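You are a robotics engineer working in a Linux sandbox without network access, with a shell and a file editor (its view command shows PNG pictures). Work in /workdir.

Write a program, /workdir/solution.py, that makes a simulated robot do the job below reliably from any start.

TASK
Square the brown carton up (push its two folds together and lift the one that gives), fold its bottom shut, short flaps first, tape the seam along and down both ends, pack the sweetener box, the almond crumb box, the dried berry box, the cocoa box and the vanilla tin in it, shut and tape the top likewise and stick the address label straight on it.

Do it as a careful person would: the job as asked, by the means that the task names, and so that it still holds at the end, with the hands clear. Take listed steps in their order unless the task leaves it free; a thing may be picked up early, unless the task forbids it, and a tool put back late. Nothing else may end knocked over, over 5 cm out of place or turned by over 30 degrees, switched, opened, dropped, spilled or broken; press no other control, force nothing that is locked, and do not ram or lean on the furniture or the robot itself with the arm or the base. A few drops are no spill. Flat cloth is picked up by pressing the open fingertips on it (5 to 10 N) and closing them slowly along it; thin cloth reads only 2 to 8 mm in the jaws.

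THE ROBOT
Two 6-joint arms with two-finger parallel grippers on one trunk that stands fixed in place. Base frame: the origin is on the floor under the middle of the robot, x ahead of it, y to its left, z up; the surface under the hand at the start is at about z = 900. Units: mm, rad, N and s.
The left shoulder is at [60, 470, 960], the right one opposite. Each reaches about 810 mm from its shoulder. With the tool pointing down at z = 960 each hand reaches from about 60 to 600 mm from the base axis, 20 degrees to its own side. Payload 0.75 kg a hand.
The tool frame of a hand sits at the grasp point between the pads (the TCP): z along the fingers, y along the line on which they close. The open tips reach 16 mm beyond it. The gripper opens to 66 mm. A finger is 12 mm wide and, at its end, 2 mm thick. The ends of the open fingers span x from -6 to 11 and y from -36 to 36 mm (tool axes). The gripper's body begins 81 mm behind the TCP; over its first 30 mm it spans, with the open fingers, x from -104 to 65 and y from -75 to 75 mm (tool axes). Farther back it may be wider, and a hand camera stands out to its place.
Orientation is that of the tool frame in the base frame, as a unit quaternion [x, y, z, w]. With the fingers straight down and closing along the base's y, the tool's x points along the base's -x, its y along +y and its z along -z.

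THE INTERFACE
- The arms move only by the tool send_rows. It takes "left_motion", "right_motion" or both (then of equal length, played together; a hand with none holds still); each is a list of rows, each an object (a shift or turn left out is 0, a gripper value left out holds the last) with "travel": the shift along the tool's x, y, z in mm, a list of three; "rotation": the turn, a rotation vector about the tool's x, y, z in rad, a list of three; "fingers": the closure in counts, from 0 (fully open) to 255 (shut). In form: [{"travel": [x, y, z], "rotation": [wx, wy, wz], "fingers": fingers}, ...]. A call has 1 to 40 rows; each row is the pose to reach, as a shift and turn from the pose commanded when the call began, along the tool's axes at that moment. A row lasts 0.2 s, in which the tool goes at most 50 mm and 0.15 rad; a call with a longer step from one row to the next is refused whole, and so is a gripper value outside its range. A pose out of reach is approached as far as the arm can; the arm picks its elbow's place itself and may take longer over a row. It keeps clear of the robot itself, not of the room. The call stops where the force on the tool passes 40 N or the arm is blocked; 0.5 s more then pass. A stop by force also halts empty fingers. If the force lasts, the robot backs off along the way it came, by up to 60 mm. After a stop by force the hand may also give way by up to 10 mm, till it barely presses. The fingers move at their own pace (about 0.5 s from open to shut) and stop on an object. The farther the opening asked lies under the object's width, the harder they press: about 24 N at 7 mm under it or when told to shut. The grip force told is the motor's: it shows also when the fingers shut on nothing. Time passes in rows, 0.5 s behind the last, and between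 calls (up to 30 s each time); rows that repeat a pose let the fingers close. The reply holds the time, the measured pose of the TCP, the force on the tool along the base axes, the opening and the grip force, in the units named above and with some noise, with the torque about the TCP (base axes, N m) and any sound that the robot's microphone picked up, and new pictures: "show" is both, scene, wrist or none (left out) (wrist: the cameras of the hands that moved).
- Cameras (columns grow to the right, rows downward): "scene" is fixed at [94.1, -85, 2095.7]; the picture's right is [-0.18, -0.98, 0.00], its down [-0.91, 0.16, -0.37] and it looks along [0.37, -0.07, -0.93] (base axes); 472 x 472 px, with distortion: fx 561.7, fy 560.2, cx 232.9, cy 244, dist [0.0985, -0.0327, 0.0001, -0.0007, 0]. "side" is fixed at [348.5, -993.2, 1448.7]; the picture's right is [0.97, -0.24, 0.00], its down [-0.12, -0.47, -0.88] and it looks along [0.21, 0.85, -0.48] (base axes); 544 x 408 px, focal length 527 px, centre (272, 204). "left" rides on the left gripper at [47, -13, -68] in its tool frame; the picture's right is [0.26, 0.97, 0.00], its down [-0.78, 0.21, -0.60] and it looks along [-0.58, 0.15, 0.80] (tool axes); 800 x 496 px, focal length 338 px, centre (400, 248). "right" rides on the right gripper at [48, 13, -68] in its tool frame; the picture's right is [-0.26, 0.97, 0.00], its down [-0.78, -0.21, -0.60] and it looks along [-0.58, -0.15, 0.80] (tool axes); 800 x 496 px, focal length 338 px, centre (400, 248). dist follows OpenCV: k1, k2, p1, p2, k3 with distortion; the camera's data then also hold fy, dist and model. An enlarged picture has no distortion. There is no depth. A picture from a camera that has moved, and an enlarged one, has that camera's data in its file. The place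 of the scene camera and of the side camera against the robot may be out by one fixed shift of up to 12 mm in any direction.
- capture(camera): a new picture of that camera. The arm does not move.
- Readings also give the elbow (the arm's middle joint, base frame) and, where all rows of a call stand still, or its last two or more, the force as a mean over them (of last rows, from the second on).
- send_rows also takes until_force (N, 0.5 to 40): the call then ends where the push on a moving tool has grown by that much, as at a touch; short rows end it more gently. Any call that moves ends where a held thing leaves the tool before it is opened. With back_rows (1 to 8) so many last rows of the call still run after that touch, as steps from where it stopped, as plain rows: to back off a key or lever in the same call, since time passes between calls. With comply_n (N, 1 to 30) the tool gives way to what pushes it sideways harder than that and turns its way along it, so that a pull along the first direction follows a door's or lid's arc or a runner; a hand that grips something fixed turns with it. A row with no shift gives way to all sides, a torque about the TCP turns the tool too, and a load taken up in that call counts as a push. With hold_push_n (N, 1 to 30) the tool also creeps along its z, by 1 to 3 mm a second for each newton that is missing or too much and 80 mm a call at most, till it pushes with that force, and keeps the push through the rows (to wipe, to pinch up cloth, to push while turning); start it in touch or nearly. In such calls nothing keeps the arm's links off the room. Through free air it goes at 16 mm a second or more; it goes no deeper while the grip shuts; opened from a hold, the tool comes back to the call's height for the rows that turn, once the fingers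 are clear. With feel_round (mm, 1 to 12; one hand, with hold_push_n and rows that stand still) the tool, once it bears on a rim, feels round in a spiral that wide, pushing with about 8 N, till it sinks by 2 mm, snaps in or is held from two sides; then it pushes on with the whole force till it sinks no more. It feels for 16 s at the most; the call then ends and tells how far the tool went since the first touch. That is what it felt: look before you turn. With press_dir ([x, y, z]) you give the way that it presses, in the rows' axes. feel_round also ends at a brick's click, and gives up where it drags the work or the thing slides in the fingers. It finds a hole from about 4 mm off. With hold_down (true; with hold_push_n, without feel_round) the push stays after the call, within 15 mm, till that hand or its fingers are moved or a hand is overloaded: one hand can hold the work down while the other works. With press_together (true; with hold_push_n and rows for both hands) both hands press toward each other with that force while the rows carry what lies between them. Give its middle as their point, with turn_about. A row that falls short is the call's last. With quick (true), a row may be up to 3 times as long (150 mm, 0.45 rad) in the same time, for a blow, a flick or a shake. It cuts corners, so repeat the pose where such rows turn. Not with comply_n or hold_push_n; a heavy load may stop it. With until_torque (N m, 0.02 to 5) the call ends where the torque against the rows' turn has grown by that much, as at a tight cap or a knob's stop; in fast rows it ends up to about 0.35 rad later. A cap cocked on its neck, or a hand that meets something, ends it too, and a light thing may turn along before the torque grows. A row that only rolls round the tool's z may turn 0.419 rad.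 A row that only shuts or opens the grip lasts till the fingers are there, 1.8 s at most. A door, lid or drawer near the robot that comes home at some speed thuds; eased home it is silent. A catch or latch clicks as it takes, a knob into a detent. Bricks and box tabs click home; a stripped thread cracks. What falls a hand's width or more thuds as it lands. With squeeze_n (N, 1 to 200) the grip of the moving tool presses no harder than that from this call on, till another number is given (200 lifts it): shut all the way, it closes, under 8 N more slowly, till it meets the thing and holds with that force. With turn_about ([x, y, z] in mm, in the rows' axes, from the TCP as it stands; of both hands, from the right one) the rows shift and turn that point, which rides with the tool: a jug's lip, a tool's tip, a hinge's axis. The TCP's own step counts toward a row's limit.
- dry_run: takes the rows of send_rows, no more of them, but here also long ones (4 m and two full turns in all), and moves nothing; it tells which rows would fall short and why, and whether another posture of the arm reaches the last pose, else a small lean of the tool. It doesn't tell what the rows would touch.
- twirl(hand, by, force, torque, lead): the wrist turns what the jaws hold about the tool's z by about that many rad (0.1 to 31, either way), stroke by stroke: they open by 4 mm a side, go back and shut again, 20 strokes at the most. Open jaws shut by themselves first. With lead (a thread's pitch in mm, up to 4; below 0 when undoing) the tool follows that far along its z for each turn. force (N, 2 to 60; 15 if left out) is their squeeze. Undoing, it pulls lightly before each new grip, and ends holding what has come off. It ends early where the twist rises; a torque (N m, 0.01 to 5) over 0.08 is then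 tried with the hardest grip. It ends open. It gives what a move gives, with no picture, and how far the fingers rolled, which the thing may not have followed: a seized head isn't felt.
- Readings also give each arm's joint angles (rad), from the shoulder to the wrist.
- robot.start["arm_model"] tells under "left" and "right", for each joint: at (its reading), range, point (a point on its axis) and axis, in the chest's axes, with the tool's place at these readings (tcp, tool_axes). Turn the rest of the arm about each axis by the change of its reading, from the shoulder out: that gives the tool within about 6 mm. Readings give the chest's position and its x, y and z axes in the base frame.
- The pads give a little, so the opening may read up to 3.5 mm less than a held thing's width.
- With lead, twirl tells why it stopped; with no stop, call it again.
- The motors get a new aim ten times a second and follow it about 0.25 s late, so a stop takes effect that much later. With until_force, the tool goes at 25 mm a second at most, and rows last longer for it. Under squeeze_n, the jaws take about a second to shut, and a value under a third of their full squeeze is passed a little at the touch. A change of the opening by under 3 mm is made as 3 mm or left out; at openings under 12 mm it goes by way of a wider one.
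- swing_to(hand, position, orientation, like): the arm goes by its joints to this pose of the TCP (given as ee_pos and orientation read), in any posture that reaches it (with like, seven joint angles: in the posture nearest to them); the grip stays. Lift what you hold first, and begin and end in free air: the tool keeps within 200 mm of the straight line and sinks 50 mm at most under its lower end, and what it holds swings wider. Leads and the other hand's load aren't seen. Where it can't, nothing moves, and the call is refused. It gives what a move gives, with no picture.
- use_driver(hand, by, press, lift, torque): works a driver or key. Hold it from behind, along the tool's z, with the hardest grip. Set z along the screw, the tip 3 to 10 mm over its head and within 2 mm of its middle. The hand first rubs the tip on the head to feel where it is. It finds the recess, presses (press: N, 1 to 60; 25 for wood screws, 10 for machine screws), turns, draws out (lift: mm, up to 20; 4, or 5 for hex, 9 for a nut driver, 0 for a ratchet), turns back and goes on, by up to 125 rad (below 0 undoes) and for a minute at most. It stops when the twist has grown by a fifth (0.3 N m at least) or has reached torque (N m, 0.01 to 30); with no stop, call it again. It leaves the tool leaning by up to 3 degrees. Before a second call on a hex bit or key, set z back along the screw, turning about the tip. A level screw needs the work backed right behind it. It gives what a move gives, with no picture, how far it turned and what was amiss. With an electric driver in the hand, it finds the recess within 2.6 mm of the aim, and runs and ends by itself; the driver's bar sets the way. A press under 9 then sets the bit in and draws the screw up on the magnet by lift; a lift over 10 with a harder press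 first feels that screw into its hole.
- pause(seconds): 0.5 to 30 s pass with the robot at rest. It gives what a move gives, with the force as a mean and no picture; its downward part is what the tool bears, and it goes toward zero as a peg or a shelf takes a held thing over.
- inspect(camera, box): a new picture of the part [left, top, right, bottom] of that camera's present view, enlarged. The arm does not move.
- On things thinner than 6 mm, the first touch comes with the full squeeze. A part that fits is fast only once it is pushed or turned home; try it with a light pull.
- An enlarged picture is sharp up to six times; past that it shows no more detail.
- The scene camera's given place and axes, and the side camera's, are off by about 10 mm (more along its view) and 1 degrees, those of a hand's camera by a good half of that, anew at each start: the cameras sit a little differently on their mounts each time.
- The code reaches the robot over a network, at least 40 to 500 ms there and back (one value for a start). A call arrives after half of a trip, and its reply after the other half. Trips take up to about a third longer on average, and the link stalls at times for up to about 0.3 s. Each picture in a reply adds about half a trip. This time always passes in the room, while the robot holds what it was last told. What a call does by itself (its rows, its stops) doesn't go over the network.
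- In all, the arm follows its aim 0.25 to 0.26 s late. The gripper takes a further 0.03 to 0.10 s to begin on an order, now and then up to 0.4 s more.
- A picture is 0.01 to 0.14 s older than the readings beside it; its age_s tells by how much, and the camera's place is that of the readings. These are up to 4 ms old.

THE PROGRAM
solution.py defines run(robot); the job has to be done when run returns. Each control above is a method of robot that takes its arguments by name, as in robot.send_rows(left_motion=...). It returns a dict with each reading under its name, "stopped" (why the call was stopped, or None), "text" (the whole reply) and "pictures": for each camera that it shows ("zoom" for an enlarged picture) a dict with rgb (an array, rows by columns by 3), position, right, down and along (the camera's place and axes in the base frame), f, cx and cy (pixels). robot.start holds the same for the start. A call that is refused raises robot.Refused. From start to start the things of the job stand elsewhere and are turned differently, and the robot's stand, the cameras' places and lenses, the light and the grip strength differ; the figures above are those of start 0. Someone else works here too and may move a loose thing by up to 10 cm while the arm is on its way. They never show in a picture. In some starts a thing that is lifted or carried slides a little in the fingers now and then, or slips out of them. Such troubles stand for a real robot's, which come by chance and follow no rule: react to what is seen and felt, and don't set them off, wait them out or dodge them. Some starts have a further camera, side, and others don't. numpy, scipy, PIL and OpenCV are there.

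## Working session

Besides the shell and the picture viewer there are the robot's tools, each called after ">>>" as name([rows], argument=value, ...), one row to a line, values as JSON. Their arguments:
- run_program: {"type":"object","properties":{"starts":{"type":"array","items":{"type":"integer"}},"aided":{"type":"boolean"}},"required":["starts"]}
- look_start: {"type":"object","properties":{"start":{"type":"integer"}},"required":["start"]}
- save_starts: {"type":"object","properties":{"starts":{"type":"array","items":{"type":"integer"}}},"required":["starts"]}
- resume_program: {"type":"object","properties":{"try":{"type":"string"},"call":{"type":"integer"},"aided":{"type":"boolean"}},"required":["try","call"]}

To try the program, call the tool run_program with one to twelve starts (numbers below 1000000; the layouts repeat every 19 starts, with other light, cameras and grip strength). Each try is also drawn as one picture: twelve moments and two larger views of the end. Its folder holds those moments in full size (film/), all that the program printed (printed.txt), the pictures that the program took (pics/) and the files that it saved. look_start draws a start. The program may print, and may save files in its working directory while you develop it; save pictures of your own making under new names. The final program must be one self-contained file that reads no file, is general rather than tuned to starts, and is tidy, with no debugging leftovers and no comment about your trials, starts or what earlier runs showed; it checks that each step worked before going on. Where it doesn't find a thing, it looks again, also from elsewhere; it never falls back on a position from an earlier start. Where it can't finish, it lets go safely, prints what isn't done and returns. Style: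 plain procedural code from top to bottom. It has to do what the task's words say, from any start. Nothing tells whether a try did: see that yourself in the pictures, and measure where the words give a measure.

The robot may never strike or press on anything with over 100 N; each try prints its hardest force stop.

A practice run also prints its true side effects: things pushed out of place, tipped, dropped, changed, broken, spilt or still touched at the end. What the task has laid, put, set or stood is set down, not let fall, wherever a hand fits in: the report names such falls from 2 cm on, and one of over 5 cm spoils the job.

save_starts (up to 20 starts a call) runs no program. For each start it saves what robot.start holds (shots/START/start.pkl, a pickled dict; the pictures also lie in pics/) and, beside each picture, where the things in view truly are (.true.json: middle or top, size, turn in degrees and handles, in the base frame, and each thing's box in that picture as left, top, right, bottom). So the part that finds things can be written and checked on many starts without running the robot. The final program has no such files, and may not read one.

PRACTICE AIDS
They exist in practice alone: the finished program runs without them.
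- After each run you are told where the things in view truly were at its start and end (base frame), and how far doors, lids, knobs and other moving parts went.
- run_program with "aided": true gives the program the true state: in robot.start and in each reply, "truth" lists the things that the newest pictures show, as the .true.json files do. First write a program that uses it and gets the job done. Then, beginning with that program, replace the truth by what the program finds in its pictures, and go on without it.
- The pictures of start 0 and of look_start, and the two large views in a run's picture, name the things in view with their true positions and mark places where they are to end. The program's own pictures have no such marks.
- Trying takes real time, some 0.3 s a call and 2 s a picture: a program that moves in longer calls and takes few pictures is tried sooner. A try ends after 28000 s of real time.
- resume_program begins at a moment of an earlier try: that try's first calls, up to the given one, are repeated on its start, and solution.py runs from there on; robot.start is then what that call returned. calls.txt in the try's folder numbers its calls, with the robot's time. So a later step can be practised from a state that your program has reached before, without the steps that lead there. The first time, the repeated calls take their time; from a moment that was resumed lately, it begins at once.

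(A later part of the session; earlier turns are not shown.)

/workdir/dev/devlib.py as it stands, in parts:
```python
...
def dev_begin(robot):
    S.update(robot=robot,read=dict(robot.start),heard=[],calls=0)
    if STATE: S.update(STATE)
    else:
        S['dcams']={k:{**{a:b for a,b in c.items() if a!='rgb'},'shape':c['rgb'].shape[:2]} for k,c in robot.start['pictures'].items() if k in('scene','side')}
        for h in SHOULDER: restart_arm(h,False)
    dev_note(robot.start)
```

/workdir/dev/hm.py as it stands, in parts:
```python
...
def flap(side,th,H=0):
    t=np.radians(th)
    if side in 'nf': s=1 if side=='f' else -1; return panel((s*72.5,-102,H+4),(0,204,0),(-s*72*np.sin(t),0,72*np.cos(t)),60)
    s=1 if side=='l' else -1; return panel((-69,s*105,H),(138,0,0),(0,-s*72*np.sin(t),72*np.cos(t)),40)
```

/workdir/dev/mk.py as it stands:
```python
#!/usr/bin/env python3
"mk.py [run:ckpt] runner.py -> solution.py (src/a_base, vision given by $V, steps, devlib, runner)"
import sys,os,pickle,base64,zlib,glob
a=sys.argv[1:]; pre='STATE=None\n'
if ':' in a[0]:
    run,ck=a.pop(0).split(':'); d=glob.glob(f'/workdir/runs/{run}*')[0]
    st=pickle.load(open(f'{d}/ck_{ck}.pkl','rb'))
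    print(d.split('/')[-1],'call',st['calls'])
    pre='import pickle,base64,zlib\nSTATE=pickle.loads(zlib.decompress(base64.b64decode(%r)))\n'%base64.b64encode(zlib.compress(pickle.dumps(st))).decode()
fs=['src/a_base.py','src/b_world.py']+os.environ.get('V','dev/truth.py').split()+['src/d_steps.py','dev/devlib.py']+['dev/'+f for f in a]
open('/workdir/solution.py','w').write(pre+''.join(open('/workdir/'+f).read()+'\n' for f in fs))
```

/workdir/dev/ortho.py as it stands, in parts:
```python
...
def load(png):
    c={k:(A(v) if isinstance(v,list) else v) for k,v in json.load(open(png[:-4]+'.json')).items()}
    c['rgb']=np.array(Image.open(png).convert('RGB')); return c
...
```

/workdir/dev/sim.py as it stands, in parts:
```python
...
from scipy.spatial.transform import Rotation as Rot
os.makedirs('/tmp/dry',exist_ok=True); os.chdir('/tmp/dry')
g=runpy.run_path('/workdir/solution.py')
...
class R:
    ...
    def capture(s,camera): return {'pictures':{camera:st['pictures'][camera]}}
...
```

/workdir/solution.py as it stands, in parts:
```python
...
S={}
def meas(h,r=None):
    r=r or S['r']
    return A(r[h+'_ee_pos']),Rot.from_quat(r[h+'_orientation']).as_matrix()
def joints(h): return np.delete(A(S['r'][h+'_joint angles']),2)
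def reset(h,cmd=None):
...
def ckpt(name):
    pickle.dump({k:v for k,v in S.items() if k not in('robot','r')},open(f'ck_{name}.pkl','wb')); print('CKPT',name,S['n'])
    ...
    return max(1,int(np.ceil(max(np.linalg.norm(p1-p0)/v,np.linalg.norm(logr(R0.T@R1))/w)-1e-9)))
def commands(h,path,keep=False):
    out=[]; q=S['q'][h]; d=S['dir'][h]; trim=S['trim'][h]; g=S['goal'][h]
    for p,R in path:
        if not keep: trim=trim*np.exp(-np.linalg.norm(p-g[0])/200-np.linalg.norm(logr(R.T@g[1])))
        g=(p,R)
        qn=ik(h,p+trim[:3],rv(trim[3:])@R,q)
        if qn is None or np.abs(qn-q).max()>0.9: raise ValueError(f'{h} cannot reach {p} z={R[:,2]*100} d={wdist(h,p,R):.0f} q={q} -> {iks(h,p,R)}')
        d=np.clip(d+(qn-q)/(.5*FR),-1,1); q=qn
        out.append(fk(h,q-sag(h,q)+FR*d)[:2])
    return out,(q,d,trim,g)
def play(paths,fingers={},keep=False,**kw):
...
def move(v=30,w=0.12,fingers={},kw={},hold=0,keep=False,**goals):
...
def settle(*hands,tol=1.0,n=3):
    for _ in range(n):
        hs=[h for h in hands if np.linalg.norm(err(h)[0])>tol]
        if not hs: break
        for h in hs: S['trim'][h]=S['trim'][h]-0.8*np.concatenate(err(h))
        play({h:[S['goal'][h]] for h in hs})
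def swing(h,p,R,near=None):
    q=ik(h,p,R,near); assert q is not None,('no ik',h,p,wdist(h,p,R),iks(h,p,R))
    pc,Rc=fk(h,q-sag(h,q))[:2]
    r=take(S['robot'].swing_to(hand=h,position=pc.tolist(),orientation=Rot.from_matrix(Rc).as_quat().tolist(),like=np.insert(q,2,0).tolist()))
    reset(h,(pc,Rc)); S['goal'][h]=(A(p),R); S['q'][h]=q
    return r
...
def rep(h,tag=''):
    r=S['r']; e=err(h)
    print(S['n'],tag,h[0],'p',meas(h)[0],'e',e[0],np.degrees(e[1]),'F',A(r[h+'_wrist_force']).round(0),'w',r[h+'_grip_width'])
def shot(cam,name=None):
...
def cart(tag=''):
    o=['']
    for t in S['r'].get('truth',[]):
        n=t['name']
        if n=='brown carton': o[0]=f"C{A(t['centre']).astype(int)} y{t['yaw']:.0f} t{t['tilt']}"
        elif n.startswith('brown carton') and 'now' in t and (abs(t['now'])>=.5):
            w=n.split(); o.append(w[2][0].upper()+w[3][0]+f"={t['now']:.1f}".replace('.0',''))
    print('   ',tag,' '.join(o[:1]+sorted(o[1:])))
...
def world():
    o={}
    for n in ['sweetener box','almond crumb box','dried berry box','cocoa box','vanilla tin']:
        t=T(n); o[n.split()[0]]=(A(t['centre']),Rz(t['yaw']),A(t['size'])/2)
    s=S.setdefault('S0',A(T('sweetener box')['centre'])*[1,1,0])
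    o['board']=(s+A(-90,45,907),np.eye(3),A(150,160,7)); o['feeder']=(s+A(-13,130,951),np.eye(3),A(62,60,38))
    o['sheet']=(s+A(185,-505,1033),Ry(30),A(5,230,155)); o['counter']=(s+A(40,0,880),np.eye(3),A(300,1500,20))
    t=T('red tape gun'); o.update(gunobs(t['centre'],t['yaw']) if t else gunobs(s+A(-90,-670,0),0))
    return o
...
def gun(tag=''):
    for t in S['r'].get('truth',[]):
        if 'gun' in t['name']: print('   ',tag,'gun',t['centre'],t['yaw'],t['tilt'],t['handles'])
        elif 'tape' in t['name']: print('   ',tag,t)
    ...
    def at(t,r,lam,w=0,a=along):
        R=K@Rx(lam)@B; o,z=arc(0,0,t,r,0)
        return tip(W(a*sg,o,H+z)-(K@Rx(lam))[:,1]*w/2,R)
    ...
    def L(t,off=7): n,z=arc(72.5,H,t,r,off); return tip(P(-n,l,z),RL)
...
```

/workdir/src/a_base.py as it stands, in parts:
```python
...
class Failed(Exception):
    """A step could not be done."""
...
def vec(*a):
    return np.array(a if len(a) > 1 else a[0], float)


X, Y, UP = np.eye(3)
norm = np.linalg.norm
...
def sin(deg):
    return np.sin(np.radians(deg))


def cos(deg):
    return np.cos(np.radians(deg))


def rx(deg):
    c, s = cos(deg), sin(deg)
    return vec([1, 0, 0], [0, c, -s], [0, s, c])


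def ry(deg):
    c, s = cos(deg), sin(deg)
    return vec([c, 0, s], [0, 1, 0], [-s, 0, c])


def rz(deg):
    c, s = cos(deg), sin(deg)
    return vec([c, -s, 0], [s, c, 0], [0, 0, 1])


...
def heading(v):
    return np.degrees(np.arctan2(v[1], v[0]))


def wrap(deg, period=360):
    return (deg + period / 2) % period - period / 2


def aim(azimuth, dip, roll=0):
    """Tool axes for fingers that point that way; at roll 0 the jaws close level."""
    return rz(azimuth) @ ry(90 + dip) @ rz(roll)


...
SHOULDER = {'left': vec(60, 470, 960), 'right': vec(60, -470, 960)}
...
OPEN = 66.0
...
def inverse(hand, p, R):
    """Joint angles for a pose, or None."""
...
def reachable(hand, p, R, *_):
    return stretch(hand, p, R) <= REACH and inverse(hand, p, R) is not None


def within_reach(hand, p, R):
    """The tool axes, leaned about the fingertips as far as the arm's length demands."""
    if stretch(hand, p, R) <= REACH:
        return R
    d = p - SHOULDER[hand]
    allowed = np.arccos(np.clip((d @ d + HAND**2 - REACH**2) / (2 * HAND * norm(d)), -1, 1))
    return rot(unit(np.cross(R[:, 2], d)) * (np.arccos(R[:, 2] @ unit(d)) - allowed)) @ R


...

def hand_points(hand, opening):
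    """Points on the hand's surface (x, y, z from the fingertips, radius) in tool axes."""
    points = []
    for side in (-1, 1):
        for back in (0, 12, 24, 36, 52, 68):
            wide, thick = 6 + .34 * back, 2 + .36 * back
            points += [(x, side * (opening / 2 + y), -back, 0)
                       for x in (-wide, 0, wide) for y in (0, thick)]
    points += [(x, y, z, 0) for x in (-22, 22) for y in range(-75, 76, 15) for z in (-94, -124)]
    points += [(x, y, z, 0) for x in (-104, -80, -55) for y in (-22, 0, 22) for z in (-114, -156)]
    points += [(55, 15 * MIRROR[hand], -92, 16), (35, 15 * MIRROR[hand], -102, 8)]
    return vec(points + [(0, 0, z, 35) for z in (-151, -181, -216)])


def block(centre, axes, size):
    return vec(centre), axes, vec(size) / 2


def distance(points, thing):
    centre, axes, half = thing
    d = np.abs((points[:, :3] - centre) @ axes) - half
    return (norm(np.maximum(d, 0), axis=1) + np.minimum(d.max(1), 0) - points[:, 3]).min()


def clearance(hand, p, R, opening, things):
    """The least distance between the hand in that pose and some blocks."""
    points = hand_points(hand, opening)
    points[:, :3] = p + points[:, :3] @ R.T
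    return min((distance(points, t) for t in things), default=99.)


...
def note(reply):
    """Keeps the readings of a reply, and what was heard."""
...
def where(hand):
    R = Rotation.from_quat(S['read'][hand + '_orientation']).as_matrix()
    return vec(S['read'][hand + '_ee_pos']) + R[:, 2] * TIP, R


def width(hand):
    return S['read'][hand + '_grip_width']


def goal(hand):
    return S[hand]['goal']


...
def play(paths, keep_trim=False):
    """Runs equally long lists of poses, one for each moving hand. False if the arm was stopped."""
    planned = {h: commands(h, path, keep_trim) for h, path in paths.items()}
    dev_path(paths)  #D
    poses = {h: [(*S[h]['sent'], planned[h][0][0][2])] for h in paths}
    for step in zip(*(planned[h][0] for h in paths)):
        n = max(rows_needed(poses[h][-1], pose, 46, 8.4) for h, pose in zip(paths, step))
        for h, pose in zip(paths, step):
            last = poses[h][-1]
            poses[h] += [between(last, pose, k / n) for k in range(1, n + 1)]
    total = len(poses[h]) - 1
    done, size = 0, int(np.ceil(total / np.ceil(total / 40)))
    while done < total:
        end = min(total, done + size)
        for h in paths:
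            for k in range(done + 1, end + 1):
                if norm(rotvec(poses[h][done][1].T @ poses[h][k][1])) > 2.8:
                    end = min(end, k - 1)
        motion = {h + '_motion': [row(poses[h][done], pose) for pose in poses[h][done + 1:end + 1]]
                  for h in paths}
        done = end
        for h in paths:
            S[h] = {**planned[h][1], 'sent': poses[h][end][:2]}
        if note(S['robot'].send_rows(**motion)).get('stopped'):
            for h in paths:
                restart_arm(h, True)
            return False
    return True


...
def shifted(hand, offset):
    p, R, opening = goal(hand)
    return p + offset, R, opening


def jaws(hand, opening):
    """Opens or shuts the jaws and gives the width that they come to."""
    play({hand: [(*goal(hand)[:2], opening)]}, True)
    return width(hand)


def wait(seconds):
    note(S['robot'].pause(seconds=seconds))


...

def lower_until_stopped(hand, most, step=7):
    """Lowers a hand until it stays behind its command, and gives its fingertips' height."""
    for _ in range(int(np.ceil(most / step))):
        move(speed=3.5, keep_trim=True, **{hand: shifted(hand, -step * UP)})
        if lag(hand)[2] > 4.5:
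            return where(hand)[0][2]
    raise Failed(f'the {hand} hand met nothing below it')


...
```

```bash
cd /workdir; cat > src/b_world.py <<'E'
# ---------------------------------------------------------------- the things

TABLE = 900.0
HALF_LENGTH, HALF_WIDTH, WALL, FLAP, CARD = 105.0, 72.5, 96.0, 72.0, 3.0
LID = {'bottom': 171.0, 'top': 101.0}   # height of that end of the carton while it is up
LONG_HINGE, SHORT_HINGE = -1.5, -5.5    # the hinges' heights against that
FLOOR = 7.0
SLOT = 178.0   # from the flat carton's left fold to where its two layers gape

# Length, width and height of each item, and its place in the carton (across, along).
ITEMS = {'sweetener box': (vec(85, 48, 36), (33, -48)),
         'almond crumb box': (vec(85, 48, 36), (33, 48)),
         'dried berry box': (vec(62, 42, 34), (-35, -61)),
         'cocoa box': (vec(62, 42, 34), (-35, 61)),
         'vanilla tin': (vec(43, 43, 40), (-35, 0))}
BOARD = vec(300, 320, 14)
LABEL = vec(114, 76)
LABEL_HEIGHT = 89.0

# The tape gun's frame: x from the handle to the roller, z along the roller.
ROLL, ROLL_RADIUS = vec(37, 9, 0), 54.0
ROLLER, ROLLER_RADIUS = vec(141.5, -50.4, 0), 12.0
HANDLE = vec(-42, -18.6, -21)
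GUN_HEIGHT = 29.0


def flat_frame(x, y, azimuth, z=TABLE):
    return vec(x, y, z), rz(azimuth)


def standing(frame, size, *offset):
    """A block that stands on a frame's origin, or at an offset from it."""
    return block(at(frame, *(offset or (0, 0, 0))) + UP * size[2] / 2, frame[1], size)


def on_flap(half, hinge, angle, radius, outside=0):
    """Distance from the carton's middle, and height, of a point of a flap bent inward."""
    return (half - radius * sin(angle) + outside * cos(angle),
            hinge + radius * cos(angle) + outside * sin(angle))


def carton_blocks(end, short, long):
    """The carton's walls, and its upper flaps at these angles."""
    frame, blocks = S['carton'], []
    for turn, half, length, hinge, angle in ((0, HALF_WIDTH, HALF_LENGTH, LONG_HINGE, long),
                                             (90, HALF_LENGTH, HALF_WIDTH, SHORT_HINGE, short)):
        for axes in (frame[1] @ rz(turn), frame[1] @ rz(turn + 180)):
            top = LID[end] + hinge
            out, up = on_flap(half, top, angle, FLAP / 2)
            blocks += [standing((frame[0], axes), (CARD, 2 * length, top), half, 0, 0),
                       block(at((frame[0], axes), out, 0, up), axes @ ry(-angle), (CARD, 2 * length, FLAP))]
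    return blocks


def surroundings(but=None):
    """The table and what stands on it beside the carton, as blocks."""
    return [block((500, 0, TABLE - 50), np.eye(3), (2000, 3000, 100)),
            standing(S['board'], BOARD),
            standing(S['label'], (150, 124, LABEL_HEIGHT), 15, 0, -LABEL_HEIGHT),
            standing(S['gun'], (307, 125, 2 * GUN_HEIGHT), 0, 0, -GUN_HEIGHT),
            *(standing(S[name], size) for name, (size, _) in ITEMS.items() if name != but)]


E
cat > dev/truth.py <<'E'
# ---- perception by the true state (development)
def T(name): return S['truth'].get(name) or S['truth'].get('brown carton '+name)
def dev_fresh():
    if not S.get('dry'): wait(0.5)
def dev_noise(f,mm=2.0,deg=1.0):
    g=np.random.default_rng(S['calls']); return f[0]+vec(*g.normal(0,mm,2),0),rz(g.normal(0,deg))@f[1]
def dev_item(name):
    t=T(name); return flat_frame(*t['centre'][:2],wrap(t['yaw']+90,180),t['centre'][2]-ITEMS[name][0][2]/2)
def survey():
    park('left','right')
    if not T('red tape gun') and not S.get('dry'):
        swing(right=(vec(380,-600,1100),aim(0,70))); note(S['robot'].capture(camera='right')); park('right')
    for n in ITEMS: S[n]=dev_item(n)
    s=S['sweetener box']; S['board']=(at(s,-90,45,-14),s[1])
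    S['label']=see_label(); S['gun']=see_gun()
def see_label():
    t=T('address label'); return flat_frame(*t['centre'][:2],t['yaw']+90,TABLE+LABEL_HEIGHT)
def see_gun():
    t=T('red tape gun'); return flat_frame(*t['centre'][:2],t['yaw'],TABLE+GUN_HEIGHT)
def see_item(name):
    if S.get('dry'): return S[name]
    return dev_noise(dev_item(name))
def see_flat(expected=None):
    if S.get('dry') and expected: return expected
    t=T('brown carton'); f=flat_frame(*t['centre'][:2],t['yaw']+90)
    return dev_noise((at(f,0,105,0),f[1]))
def see_carton(end,*_):
    if S.get('dry'): return S['carton']
    f,b,l=[vec(T(n)['centre'])*[1,1,0] for n in('brown carton','back wall','left wall')]
    o=(f+b)/2; a=wrap(heading(l-o)-90,180); a2=wrap(heading(b-f),180)
    print('    carton',o[:2],'psi %.1f shear %.1f'%(a,wrap(a2-a,180)))
    return dev_noise(flat_frame(*o[:2],a))
E
cat > src/d_steps.py <<'E'
# ---------------------------------------------------------------- helpers for the steps

PARK = {'left': (vec(200, 560, 1150), aim(30, 80)), 'right': (vec(200, -560, 1150), aim(-30, 80))}


def require(ok, trouble):
    if not ok:
        raise Failed(trouble)


def holds(hand, size):
    return size - 4.5 < width(hand) < size + 3 and width(hand) > 1


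def park(*hands):
    swing(**{h: PARK[h] for h in hands})


def back_off(hand, by, rise=0):
    """The pose that much farther back along the fingers, and higher."""
    return shifted(hand, -by * goal(hand)[1][:, 2] + rise * UP)


def moved_with(pose, old, new):
    """The pose of a hand that takes the frame old to new."""
    turn = new[1] @ old[1].T
    return new[0] + turn @ (pose[0] - old[0]), turn @ pose[1]


def plan_places():
    """Where the carton is squared and where it stands: right of the board, clear of the gun."""
    x = max(S['board'][0][0], 470)
    board_edge = S['board'][0][1] - BOARD[1] / 2
    gun_edge = S['gun'][0][1] + 63
    S['squaring'] = flat_frame(x - 20, min(board_edge - 35, 20), 0)
    S['creasing'] = flat_frame(x - 20, min(board_edge - 125, (board_edge + gun_edge) / 2 + 90), 0)
    centre = vec(x - 85, min(board_edge - 135, -170), TABLE)
    S['bench'] = centre, rz(heading(centre - SHOULDER['right']))


# ---------------------------------------------------------------- squaring the carton up

def pinch_upper_layer():
    """Slides a finger into the flat carton and pinches the upper layer by its long flap."""
    for offset in (-1.5, 0, -3, 1.5, -1.5, -0.5):
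        flat = see_flat()
        R = flat[1] @ aim(0, 30, -90)

        def wedge(across, height, opening=OPEN):
            return at(flat, across, -SLOT, height) - R[:, 1] * (OPEN / 2 + 1), R, opening

        edge = -WALL / 2 - FLAP
        swing(right=wedge(edge, 120))
        move(speed=20, right=wedge(edge + 10, 24))
        settle('right')
        z = lower_until_stopped('right', 42) - wedge(0, 0)[0][2] + offset
        rep('right', 'touch %.1f' % z)  #D
        move(speed=10, right=[wedge(edge + 8, z + 16), wedge(edge - 24, z + 12),
                              wedge(edge - 24, z), wedge(edge - 8, z)])
        settle('right', within=0.6)
        move(speed=4, keep_trim=True, right=wedge(edge + 13, z))
        rep('right', 'in'); cart()  #D
        play({'right': [wedge(edge + 13, z, w) for w in (55, 44, 33, 22, 11, 0)]}, True)
        if holds('right', CARD):
            rep('right', 'pinch'); cart()  #D
            jaws('right', 54)
            move(speed=5, keep_trim=True, right=wedge(edge + 29, z - 2, 54))
            cart('deeper')  #D
            play({'right': [wedge(edge + 29, z - 2, w) for w in (40, 26, 12, 0)]}, True)
            rep('right', 'pinch'); cart()  #D
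            if holds('right', CARD):
                return flat
        jaws('right', 50)
        move(speed=12, right=[shifted('right', -45 * flat[1][:, 0]), wedge(edge - 40, 120)])
        park('right')
    raise Failed('no finger went between the layers of the flat carton')


def stop_pose(point):
    """The left hand's pose with its fingertips at the left fold, clear of the board's things."""
    things = surroundings()[1:]
    poses = [(point, aim(azimuth, dip, roll), 0) for azimuth in range(-85, -34, 10)
             for dip in (42, 48, 54) for roll in (0, -45, 45)]
    poses = [p for p in poses if reachable('left', p[0] + 90 * UP, p[1]) and reachable('left', *p)]
    require(poses, 'the left hand does not reach the left fold')
    return max(poses, key=lambda p: min(clearance('left', *p, things), 16) - abs(heading(p[1][:, 2]) + 70) / 20)


def push_folds_together(flat):
    """Holds the left fold back while the upper layer, with the right fold, is pushed up and at it."""
    move(speed=10, spin=2.5, right=moved_with(goal('right'), flat, S['squaring']))
    settle('right')
    flat = see_flat(S['squaring'])
    cart('dragged')  #D
    along = flat[1][:, 1]
    point, R, _ = stop_pose(at(flat, -55, 16, 5))
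    swing(left=(point + 130 * UP, R, 0))
    move(speed=20, left=(point + 14 * UP, R))
    settle('left')
    point[2] = lower_until_stopped('left', 35) + 1.5
    move(speed=5, left=(point, R))
    settle('left')
    move(speed=4, keep_trim=True, left=shifted('left', -14 * along))
    rep('left', 'stop'); cart()  #D
    start, R, _ = goal('right')
    span = 2 * HALF_WIDTH
    move(speed=8, keep_trim=True,
         right=[(start + along * (span * (1 - cos(a)) + 3) + UP * (span * sin(a) - 14), R @ rx(a / 5))
                for a in (10, 20, 30, 45, 60, 75, 88, 98)])
    wait(4)
    rep('right', 'arc'); rep('left'); cart()  #D
    require(holds('right', CARD), 'the carton slipped from the fingers')
    move(speed=12, right=shifted('right', -60 * along + 25 * UP))
    move(speed=20, left=back_off('left', 30, 130))
    park('left')


def crease_corners():
    """Leans the open tube on its left fold and bends it past square, so that it stays square."""
    def leaning(angle, roll, lift=0):
        span, frame = 2 * HALF_WIDTH, (S['creasing'][0] + (lift + 1) * UP, rx(-roll))
        return (at(frame, -82, -span * cos(angle) - (SLOT - span), span * sin(angle) + 6),
                frame[1] @ aim(0, 10, -90))

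    move(speed=20, spin=5, right=leaning(58, 55, 35))
    cart('leaning')  #D
    move(speed=10, spin=3, right=[leaning(*a) for a in ((58, 55), (75, 45), (95, 30), (115, 15), (130, 5), (142, 3))])
    wait(6)
    rep('right', 'over'); cart()  #D
    move(speed=10, right=[leaning(115, 4), leaning(90, 4, 10), leaning(90, 0, 50)])
    cart('hang')  #D
    require(holds('right', CARD), 'the carton slipped from the fingers')


def stand_bottom_up():
    """Turns the tube's near end up and stands it as near to its place as the arm reaches."""
    centre, axes = S['bench']

    def holding(back, lift, dip):
        return at((centre, axes), HALF_WIDTH - back, 72, LID['bottom'] + 33 + lift), axes @ aim(0, dip, -90)

    while not reachable('right', *holding(6, 10, 82)):
        centre = centre - 5 * axes[:, 0]
    p, R = goal('right')[:2]
    high = vec(p[0], (p[1] + holding(0, 0, 0)[0][1]) / 2, 1200)
    move(speed=25, spin=5, right=[(high - 40 * UP, aim(5, 20, -90)), (high, aim(20, 50, -90)), holding(60, 85, 72)])
    cart('up')  #D
    move(speed=8, spin=3, right=[holding(40, 45, 80), holding(15, 22, 82), holding(6, 8, 82)])
    lower_until_stopped('right', 35)
    rep('right', 'stood'); cart()  #D
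    move(speed=5, right=(where('right')[0], goal('right')[1]))
    jaws('right', 22)
    move(speed=12, right=back_off('right', 55))
    cart('free')  #D
    S['carton'] = centre, axes
    park('right')


def bring_to_bench(end):
    """Finds the standing carton and, if need be, drags it to its place by its near flap."""
    for _ in range(3):
        S['carton'] = carton = see_carton(end, 0, 0)
        turn = wrap(heading(carton[1][:, 0]) - heading(S['bench'][1][:, 0]))
        if norm(carton[0] - S['bench'][0]) < 16 and abs(turn) < 5:
            return
        R = carton[1] @ aim(90, 85)
        edge = at(carton, -HALF_WIDTH, 0, LID[end] + FLAP)
        swing(right=(edge + 35 * UP, R, 44))
        settle('right')
        move(speed=12, right=(edge - 22 * UP, R))
        jaws('right', 0)
        if holds('right', CARD):
            move(speed=8, spin=2.5, right=moved_with(goal('right'), carton, S['bench']))
            S['carton'] = S['bench']
        jaws('right', 30)
        move(speed=15, right=shifted('right', 55 * UP))
        park('right')
    raise Failed('the carton could not be brought to its place')


def square_up():
    push_folds_together(pinch_upper_layer())
    crease_corners()
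    stand_bottom_up()
    bring_to_bench('bottom')


# ---------------------------------------------------------------- folding flaps

def fold_short_flap(end, side):
    """Bends a short flap in between the fingers, then presses it down into the carton."""
    carton, hinge = S['carton'], LID[end] + SHORT_HINGE

    def pose(angle, radius, lean, opening, across=10):
        """The outer finger is on the flap."""
        out, up = on_flap(HALF_LENGTH, hinge, angle, radius)
        axes = carton[1] @ rx(side * lean)
        return (at(carton, across, side * out, up) - side * axes[:, 1] * opening / 2,
                axes @ aim(0, 80), opening)

    swing(right=(*pose(0, 105, 0, 0)[:2], 44))
    move(speed=20, right=pose(0, 84, 0, 0)[:2])
    settle('right')
    move(speed=10, right=pose(0, 54, 0, 0)[:2])
    jaws('right', 0)
    rep('right', 'pinch'); cart()  #D
    require(holds('right', CARD), 'a short flap was not between the fingers')
    move(speed=5, spin=3.5, keep_trim=True, right=[pose(a, 50, a, 0) for a in range(0, 51, 10)])
    opened = (8, 14, 20, 26, 32, 38, 44, 44)
    play({'right': [(*pose(53 + k, 50, 50, w)[:2], late)
                    for k, (w, late) in enumerate(zip(opened, (3, *opened)))]}, True)
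    move(speed=10, spin=6, right=[pose(62, 49, 33, 44), pose(66, 48, 16, 44), pose(70, 47, 0, 44, 20)])
    move(speed=6, right=[pose(a, 45, 0, 44, 20) for a in (80, 90, 105, 120)])
    cart('pressed')  #D
    move(speed=15, right=[pose(a, 50, 0, 44, 20) for a in (100, 80, 60, 40)] + [pose(25, 95, 0, 44, 20)])
    cart('free')  #D


def crease_short_flap(end, side):
    """Squeezes a short flap toward its wall: it springs back by two fifths of its bend."""
    carton, hinge = S['carton'], LID[end] + SHORT_HINGE

    def pose(angle, radius=42, opening=OPEN):
        """The inner finger is on the flap."""
        out, up = on_flap(HALF_LENGTH, hinge, angle, radius, 1.5)
        return at(carton, 20, side * (out + opening / 2), up), carton[1] @ aim(0, 80), opening

    squeeze = [pose(130 + 22 * t, 42, OPEN - 45 * t) for t in np.linspace(0, 1, 8)]
    move(speed=20, right=[pose(35, 100), pose(55, 50)])
    settle('right')
    move(speed=7, right=[pose(90), pose(112), pose(130)])
    play({'right': squeeze})
    wait(9)
    rep('right', 'squeezed'); cart()  #D
    play({'right': squeeze[::-2] + squeeze[:1]})
    move(speed=15, right=[pose(105), pose(80), pose(35, 100), pose(20, 120)])
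    cart('free')  #D


def fold_short_flaps(end):
    for side in (-1, 1):
        fold_short_flap(end, side)
        crease_short_flap(end, side)
        park('right')
        S['carton'] = see_carton(end, 0, 0)


def straddling(end, across, along, press, yaw=0):
    """The open left hand with its upper fingertip on the carton and its lower one off the left end."""
    R = S['carton'][1] @ aim(-90 - yaw, 35, 90)
    return at(S['carton'], across, along, LID[end] - press) - R[:, 1] * OPEN / 2, R, OPEN


def fold_long_flaps(end, start):
    """Pushes both long flaps shut at once, and leaves the left hand holding them."""
    carton, hinge = S['carton'], LID[end] + LONG_HINGE

    def near(angle, outside, along=76, radius=56):
        out, up = on_flap(HALF_WIDTH, hinge, angle, radius, outside)
        return at(carton, -out, along, up), carton[1] @ aim(0, 45), 0

    def far(angle, outside, along=76):
        out, up = on_flap(HALF_WIDTH, hinge, angle, 56, outside)
        return straddling(end, out, along, LID[end] - up, 28)

    ready = {'left': far(start, 30), 'right': near(start, 30)}
    swing(left=(ready['left'][0] + carton[1] @ vec(20, 50, 70), *ready['left'][1:]),
          right=(ready['right'][0] + carton[1] @ vec(-30, -20, 50), *ready['right'][1:]))
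    move(speed=20, **ready)
    settle('left', 'right')
    angles = np.linspace(start, 90, 10)
    move(speed=7, left=[far(a, 7 - max(a, 0) / 9) for a in angles], right=[near(a, 7 - max(a, 0) / 15) for a in angles])
    rep('left', 'shut'); rep('right'); cart()  #D
    move(speed=6, keep_trim=True, left=straddling(end, 14, 76, 22, 28), right=near(90, -8, 40, 46))
    wait(6)
    rep('left', 'held'); rep('right'); cart()  #D
    move(speed=5, spin=3, keep_trim=True, left=[straddling(end, 6, 74, 26, 14), straddling(end, 0, 68, 30)])
    rep('left', 'seam'); cart()  #D
    move(speed=12, right=[near(80, 15, 40, 46), near(45, 60, 20)])
    rep('left', 'alone'); cart()  #D
    park('right')


E
cat > dev/dry.py <<'E'
"dry.py [starts]: runs ../solution.py against a kinematic stand-in; reports reach and clearance"
import sys,os,io,json,glob,pickle,contextlib,traceback,numpy as np
from scipy.spatial.transform import Rotation as Rot
src=open('/workdir/solution.py').read(); code=compile(src,'solution.py','exec'); L=src.split('\n')
os.makedirs('/tmp/dry',exist_ok=True); os.chdir('/tmp/dry')
V='-v' in sys.argv; starts=[int(a) for a in sys.argv[1:] if a!='-v'] or [0,1,2,3,4,5,6,7,8,9,10,11,12,14,15]
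def segd(a,b,c,d):
    P=a+(b-a)*np.linspace(0,1,12)[:,None]; Q=c+(d-c)*np.linspace(0,1,12)[:,None]
    return np.linalg.norm(P[:,None]-Q[None],axis=2).min()
for s in starts:
    G={}; exec(code,G); S=G['S']
    st=pickle.load(open(f'/workdir/shots/{s}/start.pkl','rb')); tr={}
    for f in glob.glob(f'/workdir/shots/{s}/pics/*.true.json'):
        t=json.load(open(f))
        for x in (t if isinstance(t,list) else t['things']): tr[x['name']]=x
    c=tr['sweetener box']['centre']
    tr.setdefault('red tape gun',{'name':'red tape gun','centre':[c[0]-92,c[1]-646,929],'yaw':0})
    st['truth']=list(tr.values()); clock=[0]
    class R:
        start=st
        class Refused(Exception): pass
        def rd(s):
            r={'text':'','stopped':None,'truth':[],'t':clock[0]}
            for h in('left','right'):
                p,Rm,w=S[h]['goal']; r[h+'_ee_pos']=p-Rm[:,2]*16; r[h+'_orientation']=Rot.from_matrix(Rm).as_quat(); r[h+'_joint angles']=np.insert(S[h]['q'],2,0); r[h+'_grip_width']=w
            return r
        def send_rows(s,**k): clock[0]+=.9+.2*len(next(iter(k.values()))); return s.rd()
        def pause(s,seconds): clock[0]+=seconds; return s.rd()
    worst={}
    def stepname():
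        names=[f.name for f in traceback.extract_stack() if f.filename=='solution.py' and f.name not in('play','move','swing','jaws','settle','park','run','<lambda>')]
        return names[-1] if names else 'run'
    def pts(h,p,Rm,w):
        P=G['hand_points'](h,w); P[:,:3]=p+P[:,:3]@Rm.T; q=G['inverse'](h,p,Rm)
        if q is not None:
            _,_,e,wr=G['forward'](h,q); P=np.vstack([P,[[*(wr+(e-wr)*t),38] for t in np.linspace(.1,1,8)]])
        return P
    def dev_path(paths):
        if 'gun' not in S: return
        nm=stepname(); n=len(next(iter(paths.values())))
        def put(k,d):
            if d<worst.get((nm,k),999): worst[nm,k]=d
        for i in sorted({*range(0,n,2),n-1}):
            P={}
            for h in('left','right'):
                p,Rm,w=paths[h][i] if h in paths else S[h]['goal']; R2=G['within_reach'](h,p,Rm); P[h]=pts(h,p,R2,w)
                if h in paths: put(h[0]+'lean',-np.degrees(np.linalg.norm(G['rotvec'](Rm.T@R2)))*10+30)
            put('arms',(np.linalg.norm(P['left'][:,None,:3]-P['right'][None,:,:3],axis=2)-P['left'][:,None,3]-P['right'][None,:,3]).min())
            obs=dict(zip(['table','board','feeder','gun','sweet','almond','berry','cocoa','tin'],G['surroundings']()))
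            obs['sheet']=G['block']((c[0]+185,c[1]-405,1033),G['ry'](30),(10,460,310))
            for h in paths:
                for k,o in obs.items(): put(h[0]+k,G['distance'](P[h][np.r_[12:72,84:len(P[h])]],o))
    G['dev_path']=dev_path
    G['holds']=lambda *a: True
    for f in('rep','cart','tell','snap','ckpt'): G[f]=lambda *a,**k: None
    def low(hand,most,step=7):
        G['move'](**{hand:G['shifted'](hand,-G['UP']*most*.4)}); return G['goal'](hand)[0][2]
    G['lower_until_stopped']=low
    if 'dry_patch' in G: G['dry_patch'](G)
    S['dry']=True; out=io.StringIO(); msg='ok'
    try:
        with contextlib.redirect_stdout(out): G['run'](R())
    except Exception as e:
        tb=[f for f in traceback.extract_tb(e.__traceback__) if f.filename=='solution.py' and f.name not in('play','move','commands','<dictcomp>','run')]
        msg='FAIL '+repr(e)[:150]+''.join('\n     '+f.name+': '+L[f.lineno-1].strip()[:110] for f in tb[-2:])+''.join('\n   '+l for l in out.getvalue().split('\n') if 'REACH' in l)
    if V: print(out.getvalue())
    print(s,f"{S['calls']} calls {clock[0]:.0f}s",msg,' '.join(f'{a[:14]}/{b}={d:.0f}' if 'lean' not in b else f'{a[:14]}/{b}={(30-d)/10:.0f}' for (a,b),d in worst.items() if d<(4 if 'table' in b else 10) and 'lean' not in b or 'lean' in b and d<-40))
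E
cat > dev/r1.py <<'E'
def run(robot):
    dev_begin(robot)
    survey(); plan_places()
    square_up(); ckpt('stand')
    fold_short_flaps('bottom'); ckpt('short')
    fold_long_flaps('bottom',0); ckpt('long')
E
cd dev; ./mk.py r1.py && python3 dry.py
```

```text
0 80 calls 253s ok push_folds_tog/arms=-24 push_folds_tog/ltable=2 push_folds_tog/lboard=5 crease_short_f/rlean=12
1 73 calls 230s ok push_folds_tog/arms=3 push_folds_tog/ltable=1 push_folds_tog/lboard=2 push_folds_tog/ltin=4
2 73 calls 229s ok push_folds_tog/arms=3 push_folds_tog/ltable=1 push_folds_tog/lboard=2 push_folds_tog/ltin=4
3 80 calls 253s ok push_folds_tog/arms=-24 push_folds_tog/ltable=2 push_folds_tog/lboard=5 crease_short_f/rlean=12
4 80 calls 252s ok push_folds_tog/arms=-24 push_folds_tog/ltable=2 push_folds_tog/lboard=5 crease_short_f/rlean=12
5 73 calls 229s ok push_folds_tog/arms=3 push_folds_tog/ltable=1 push_folds_tog/lboard=2 push_folds_tog/ltin=4
6 83 calls 251s ok push_folds_tog/arms=3 push_folds_tog/ltable=1
7 2 calls 10s FAIL Failed('the right hand cannot reach [ 363. -416. 1030.]')
     square_up: push_folds_together(pinch_upper_layer())
     pinch_upper_layer: move(speed=20, right=wedge(edge + 10, 24))
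     REACH right [ 362.9 -416.1 1030.2] [ 74.7  43.7 -50. ] 231 from [-0.3 -0.7  2.5  1.1  0.8 -3. ] to [-0.3 -0.7  2.6  1.1  0.8 -3.1] 
8 73 calls 230s ok push_folds_tog/arms=-18 push_folds_tog/ltable=2 push_folds_tog/lboard=1 push_folds_tog/ltin=2
9 2 calls 10s FAIL Failed('the right hand cannot reach [ 378. -381.  973.]')
     square_up: push_folds_together(pinch_upper_layer())
     pinch_upper_layer: move(speed=20, right=wedge(edge + 10, 24))
     REACH right [ 377.5 -380.6  972.6] [ 81.2  30.1 -50. ] 188 from [ 0.2 -0.6  2.7  1.3  0.2 -3. ] to [ 0.2 -0.5  2.7  1.9  0.2  2.7] 
10 83 calls 253s ok push_folds_tog/arms=-21 push_folds_tog/ltable=2 push_folds_tog/lboard=5
11 83 calls 254s ok push_folds_tog/arms=-21 push_folds_tog/ltable=2 push_folds_tog/lboard=5
12 83 calls 254s ok push_folds_tog/arms=-21 push_folds_tog/ltable=2 push_folds_tog/lboard=5
14 83 calls 253s ok push_folds_tog/arms=-21 push_folds_tog/ltable=2 push_folds_tog/lboard=5
15 73 calls 229s ok push_folds_tog/arms=3 push_folds_tog/ltable=1 push_folds_tog/lboard=2 push_folds_tog/ltin=4
```

```bash
cd /workdir; python3 - <<'E'
s=open('src/d_steps.py').read()
a=s.index('def pinch_upper_layer'); b=s.index('def stop_pose')
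s=s[:a]+'''def wedge(flat, across, height, skew, opening=OPEN):
    """The right hand at the slot of the flat carton; open, its lower fingertip is at that place."""
    R = flat[1] @ aim(0, 30 + abs(skew) / 5, -90) @ ry(skew)
    return at(flat, across - WALL / 2 - FLAP, -SLOT, height) - R[:, 1] * (OPEN / 2 + 1), R, opening


def shut_slowly(hand):
    play({hand: [(*goal(hand)[:2], w) for w in np.linspace(goal(hand)[2], 0, 7)[1:]]}, True)


def easy_skew(flat):
    """How far to turn the hand in the flap's plane so that the wrist is well off straight."""
    for skew in range(0, 41, 5):
        joints = [inverse('right', *wedge(flat, *spot, skew)[:2]) for spot in ((-24, 4), (13, 4), (0, 120))]
        if all(q is not None and -2.5 < q[3] < 0 and q[4] > 0.3 for q in joints):
            return skew
    raise Failed('the flat carton lies where the hand cannot get at it')


def fetch_flat_carton():
    """Pinches the upper layer of the flat carton by its long flap, and drags it into place."""
    for offset in (-1.5, 0, -3, 1.5, -1.5, -0.5):
        flat = see_flat()
        skew = easy_skew(flat)
        swing(right=wedge(flat, 0, 120, skew))
        move(speed=20, right=wedge(flat, 10, 24, skew))
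        settle('right')
        z = lower_until_stopped('right', 42) - wedge(flat, 0, 0, skew)[0][2] + offset
        rep('right', 'touch %.1f skew %d' % (z, skew))  #D
        move(speed=10, right=[wedge(flat, u, z + up, skew) for u, up in ((8, 16), (-24, 12), (-24, 0), (-9, 0))])
        settle('right', within=0.6)
        move(speed=4, keep_trim=True, right=wedge(flat, 13, z, skew))
        rep('right', 'in'); cart()  #D
        shut_slowly('right')
        rep('right', 'pinch'); cart()  #D
        if holds('right', CARD):
            move(speed=10, spin=2.5, right=moved_with(goal('right'), flat, S['squaring']))
            wait(2)
            cart('dragged')  #D
            jaws('right', 54)
            move(speed=10, right=wedge(S['squaring'], -20, z + 3, SKEW, 54))
            flat = see_flat(S['squaring'])
            move(speed=10, right=wedge(flat, -5, z, SKEW, 54))
            settle('right')
            move(speed=6, keep_trim=True, right=wedge(flat, 28, z - 1, SKEW, 54))
            cart('deeper')  #D
            shut_slowly('right')
            rep('right', 'pinch'); cart()  #D
            if holds('right', CARD):
                return flat
        jaws('right', 50)
        move(speed=12, right=[shifted('right', -45 * flat[1][:, 0]), shifted('right', -45 * flat[1][:, 0] + 120 * UP)])
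        park('right')
    raise Failed('no finger went between the layers of the flat carton')


'''+s[b:]
s=s.replace('''    move(speed=10, spin=2.5, right=moved_with(goal('right'), flat, S['squaring']))
    settle('right')
    flat = see_flat(S['squaring'])
    cart('dragged')  #D
    along =''','''    along =''')
s=s.replace("R @ rx(a / 5))","R)").replace("(10, 20, 30, 45, 60, 75, 88, 98)","(10, 20, 30, 45, 60, 75, 85, 94)")
s=s.replace("frame[1] @ aim(0, 10, -90))","frame[1] @ aim(0, 10, -90) @ ry(SKEW))")
s=s.replace("""        return at((centre, axes), HALF_WIDTH - back, 72, LID['bottom'] + 33 + lift), axes @ aim(0, dip, -90)""","""        return (at((centre, axes), HALF_WIDTH - back, 72, LID['bottom'] + 33 + lift),
                axes @ aim(0, dip, -90) @ ry(SKEW))""")
s=s.replace("""right=[(high - 40 * UP, aim(5, 20, -90)), (high, aim(20, 50, -90)), holding(60, 85, 72)])""","""right=[(high - 40 * UP, aim(5, 20, -90) @ ry(SKEW)),
                                  (high, aim(20, 50, -90) @ ry(SKEW)), holding(60, 85, 72)])""")
s=s.replace("push_folds_together(pinch_upper_layer())","push_folds_together(fetch_flat_carton())")
s=s.replace("""# ---------------------------------------------------------------- squaring the carton up
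""","""# ---------------------------------------------------------------- squaring the carton up

SKEW = -15   # the right hand's turn in the plane of the flap that it holds

""")
open('src/d_steps.py','w').write(s)
E
cd dev; ./mk.py r1.py && python3 dry.py
```

```text
0 83 calls 258s ok push_folds_tog/ltable=2 push_folds_tog/lboard=5 crease_short_f/rlean=12
1 76 calls 235s ok push_folds_tog/arms=4 push_folds_tog/ltable=1 push_folds_tog/lboard=2 push_folds_tog/ltin=4
2 76 calls 235s ok push_folds_tog/arms=4 push_folds_tog/ltable=1 push_folds_tog/lboard=2 push_folds_tog/ltin=4
3 83 calls 258s ok push_folds_tog/ltable=2 push_folds_tog/lboard=5 crease_short_f/rlean=12
4 83 calls 257s ok push_folds_tog/ltable=2 push_folds_tog/lboard=5 crease_short_f/rlean=12
5 76 calls 235s ok push_folds_tog/arms=4 push_folds_tog/ltable=1 push_folds_tog/lboard=2 push_folds_tog/ltin=4
6 77 calls 235s ok push_folds_tog/arms=4 push_folds_tog/ltable=1
7 76 calls 236s ok fetch_flat_car/rtable=3 push_folds_tog/arms=4 push_folds_tog/ltable=1 push_folds_tog/lboard=2 push_folds_tog/ltin=4
8 76 calls 235s ok push_folds_tog/arms=7 push_folds_tog/ltable=2 push_folds_tog/lboard=1 push_folds_tog/ltin=2
9 76 calls 235s ok push_folds_tog/arms=4 push_folds_tog/ltable=1 push_folds_tog/lboard=2 push_folds_tog/ltin=4
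10 77 calls 238s ok push_folds_tog/ltable=2 push_folds_tog/lboard=5
11 77 calls 238s ok push_folds_tog/ltable=2 push_folds_tog/lboard=5
12 77 calls 238s ok push_folds_tog/ltable=2 push_folds_tog/lboard=5
14 77 calls 238s ok push_folds_tog/ltable=2 push_folds_tog/lboard=5
15 76 calls 234s ok push_folds_tog/arms=4 push_folds_tog/ltable=1 push_folds_tog/lboard=2 push_folds_tog/ltin=4
```

```bash
cd /workdir; sed -i 's/min(board_edge - 35, 20)/min(board_edge - 50, 10)/' src/d_steps.py; cd dev; cat > r1.py <<'E'
def run(robot):
    dev_begin(robot); dev_quiet()
    try:
        survey(); plan_places()
        square_up(); ckpt('stand')
        fold_short_flaps('bottom'); ckpt('short')
        fold_long_flaps('bottom',0); ckpt('long')
    except Failed as e:
        if S.get('dry'): raise
        print('FAILED',e)
E
cat >> devlib.py <<'E'
import builtins
def dev_quiet():
    "prints go to log.txt; only CKPT/FAILED/STOP lines to stdout"
    if S.get('dry'): return
    f=open('log.txt','w')
    def p(*a,**k):
        builtins.print(*a,file=f,flush=True)
        if str(a[0]).strip().startswith(('FAILED','STOP','!')): builtins.print(*a)
    globals()['print']=p
E
./mk.py r1.py && python3 dry.py 0 1 6 7 8 10
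```

```text
0 83 calls 258s ok push_folds_tog/ltable=2 crease_short_f/rlean=12
1 76 calls 236s ok push_folds_tog/ltable=1 push_folds_tog/lboard=9
6 77 calls 235s ok push_folds_tog/arms=4 push_folds_tog/ltable=1
7 76 calls 237s ok fetch_flat_car/rtable=3 push_folds_tog/ltable=1 push_folds_tog/lboard=9
8 76 calls 235s ok push_folds_tog/arms=5 push_folds_tog/ltable=1 push_folds_tog/lboard=6 push_folds_tog/ltin=6
10 77 calls 238s ok push_folds_tog/ltable=2
```

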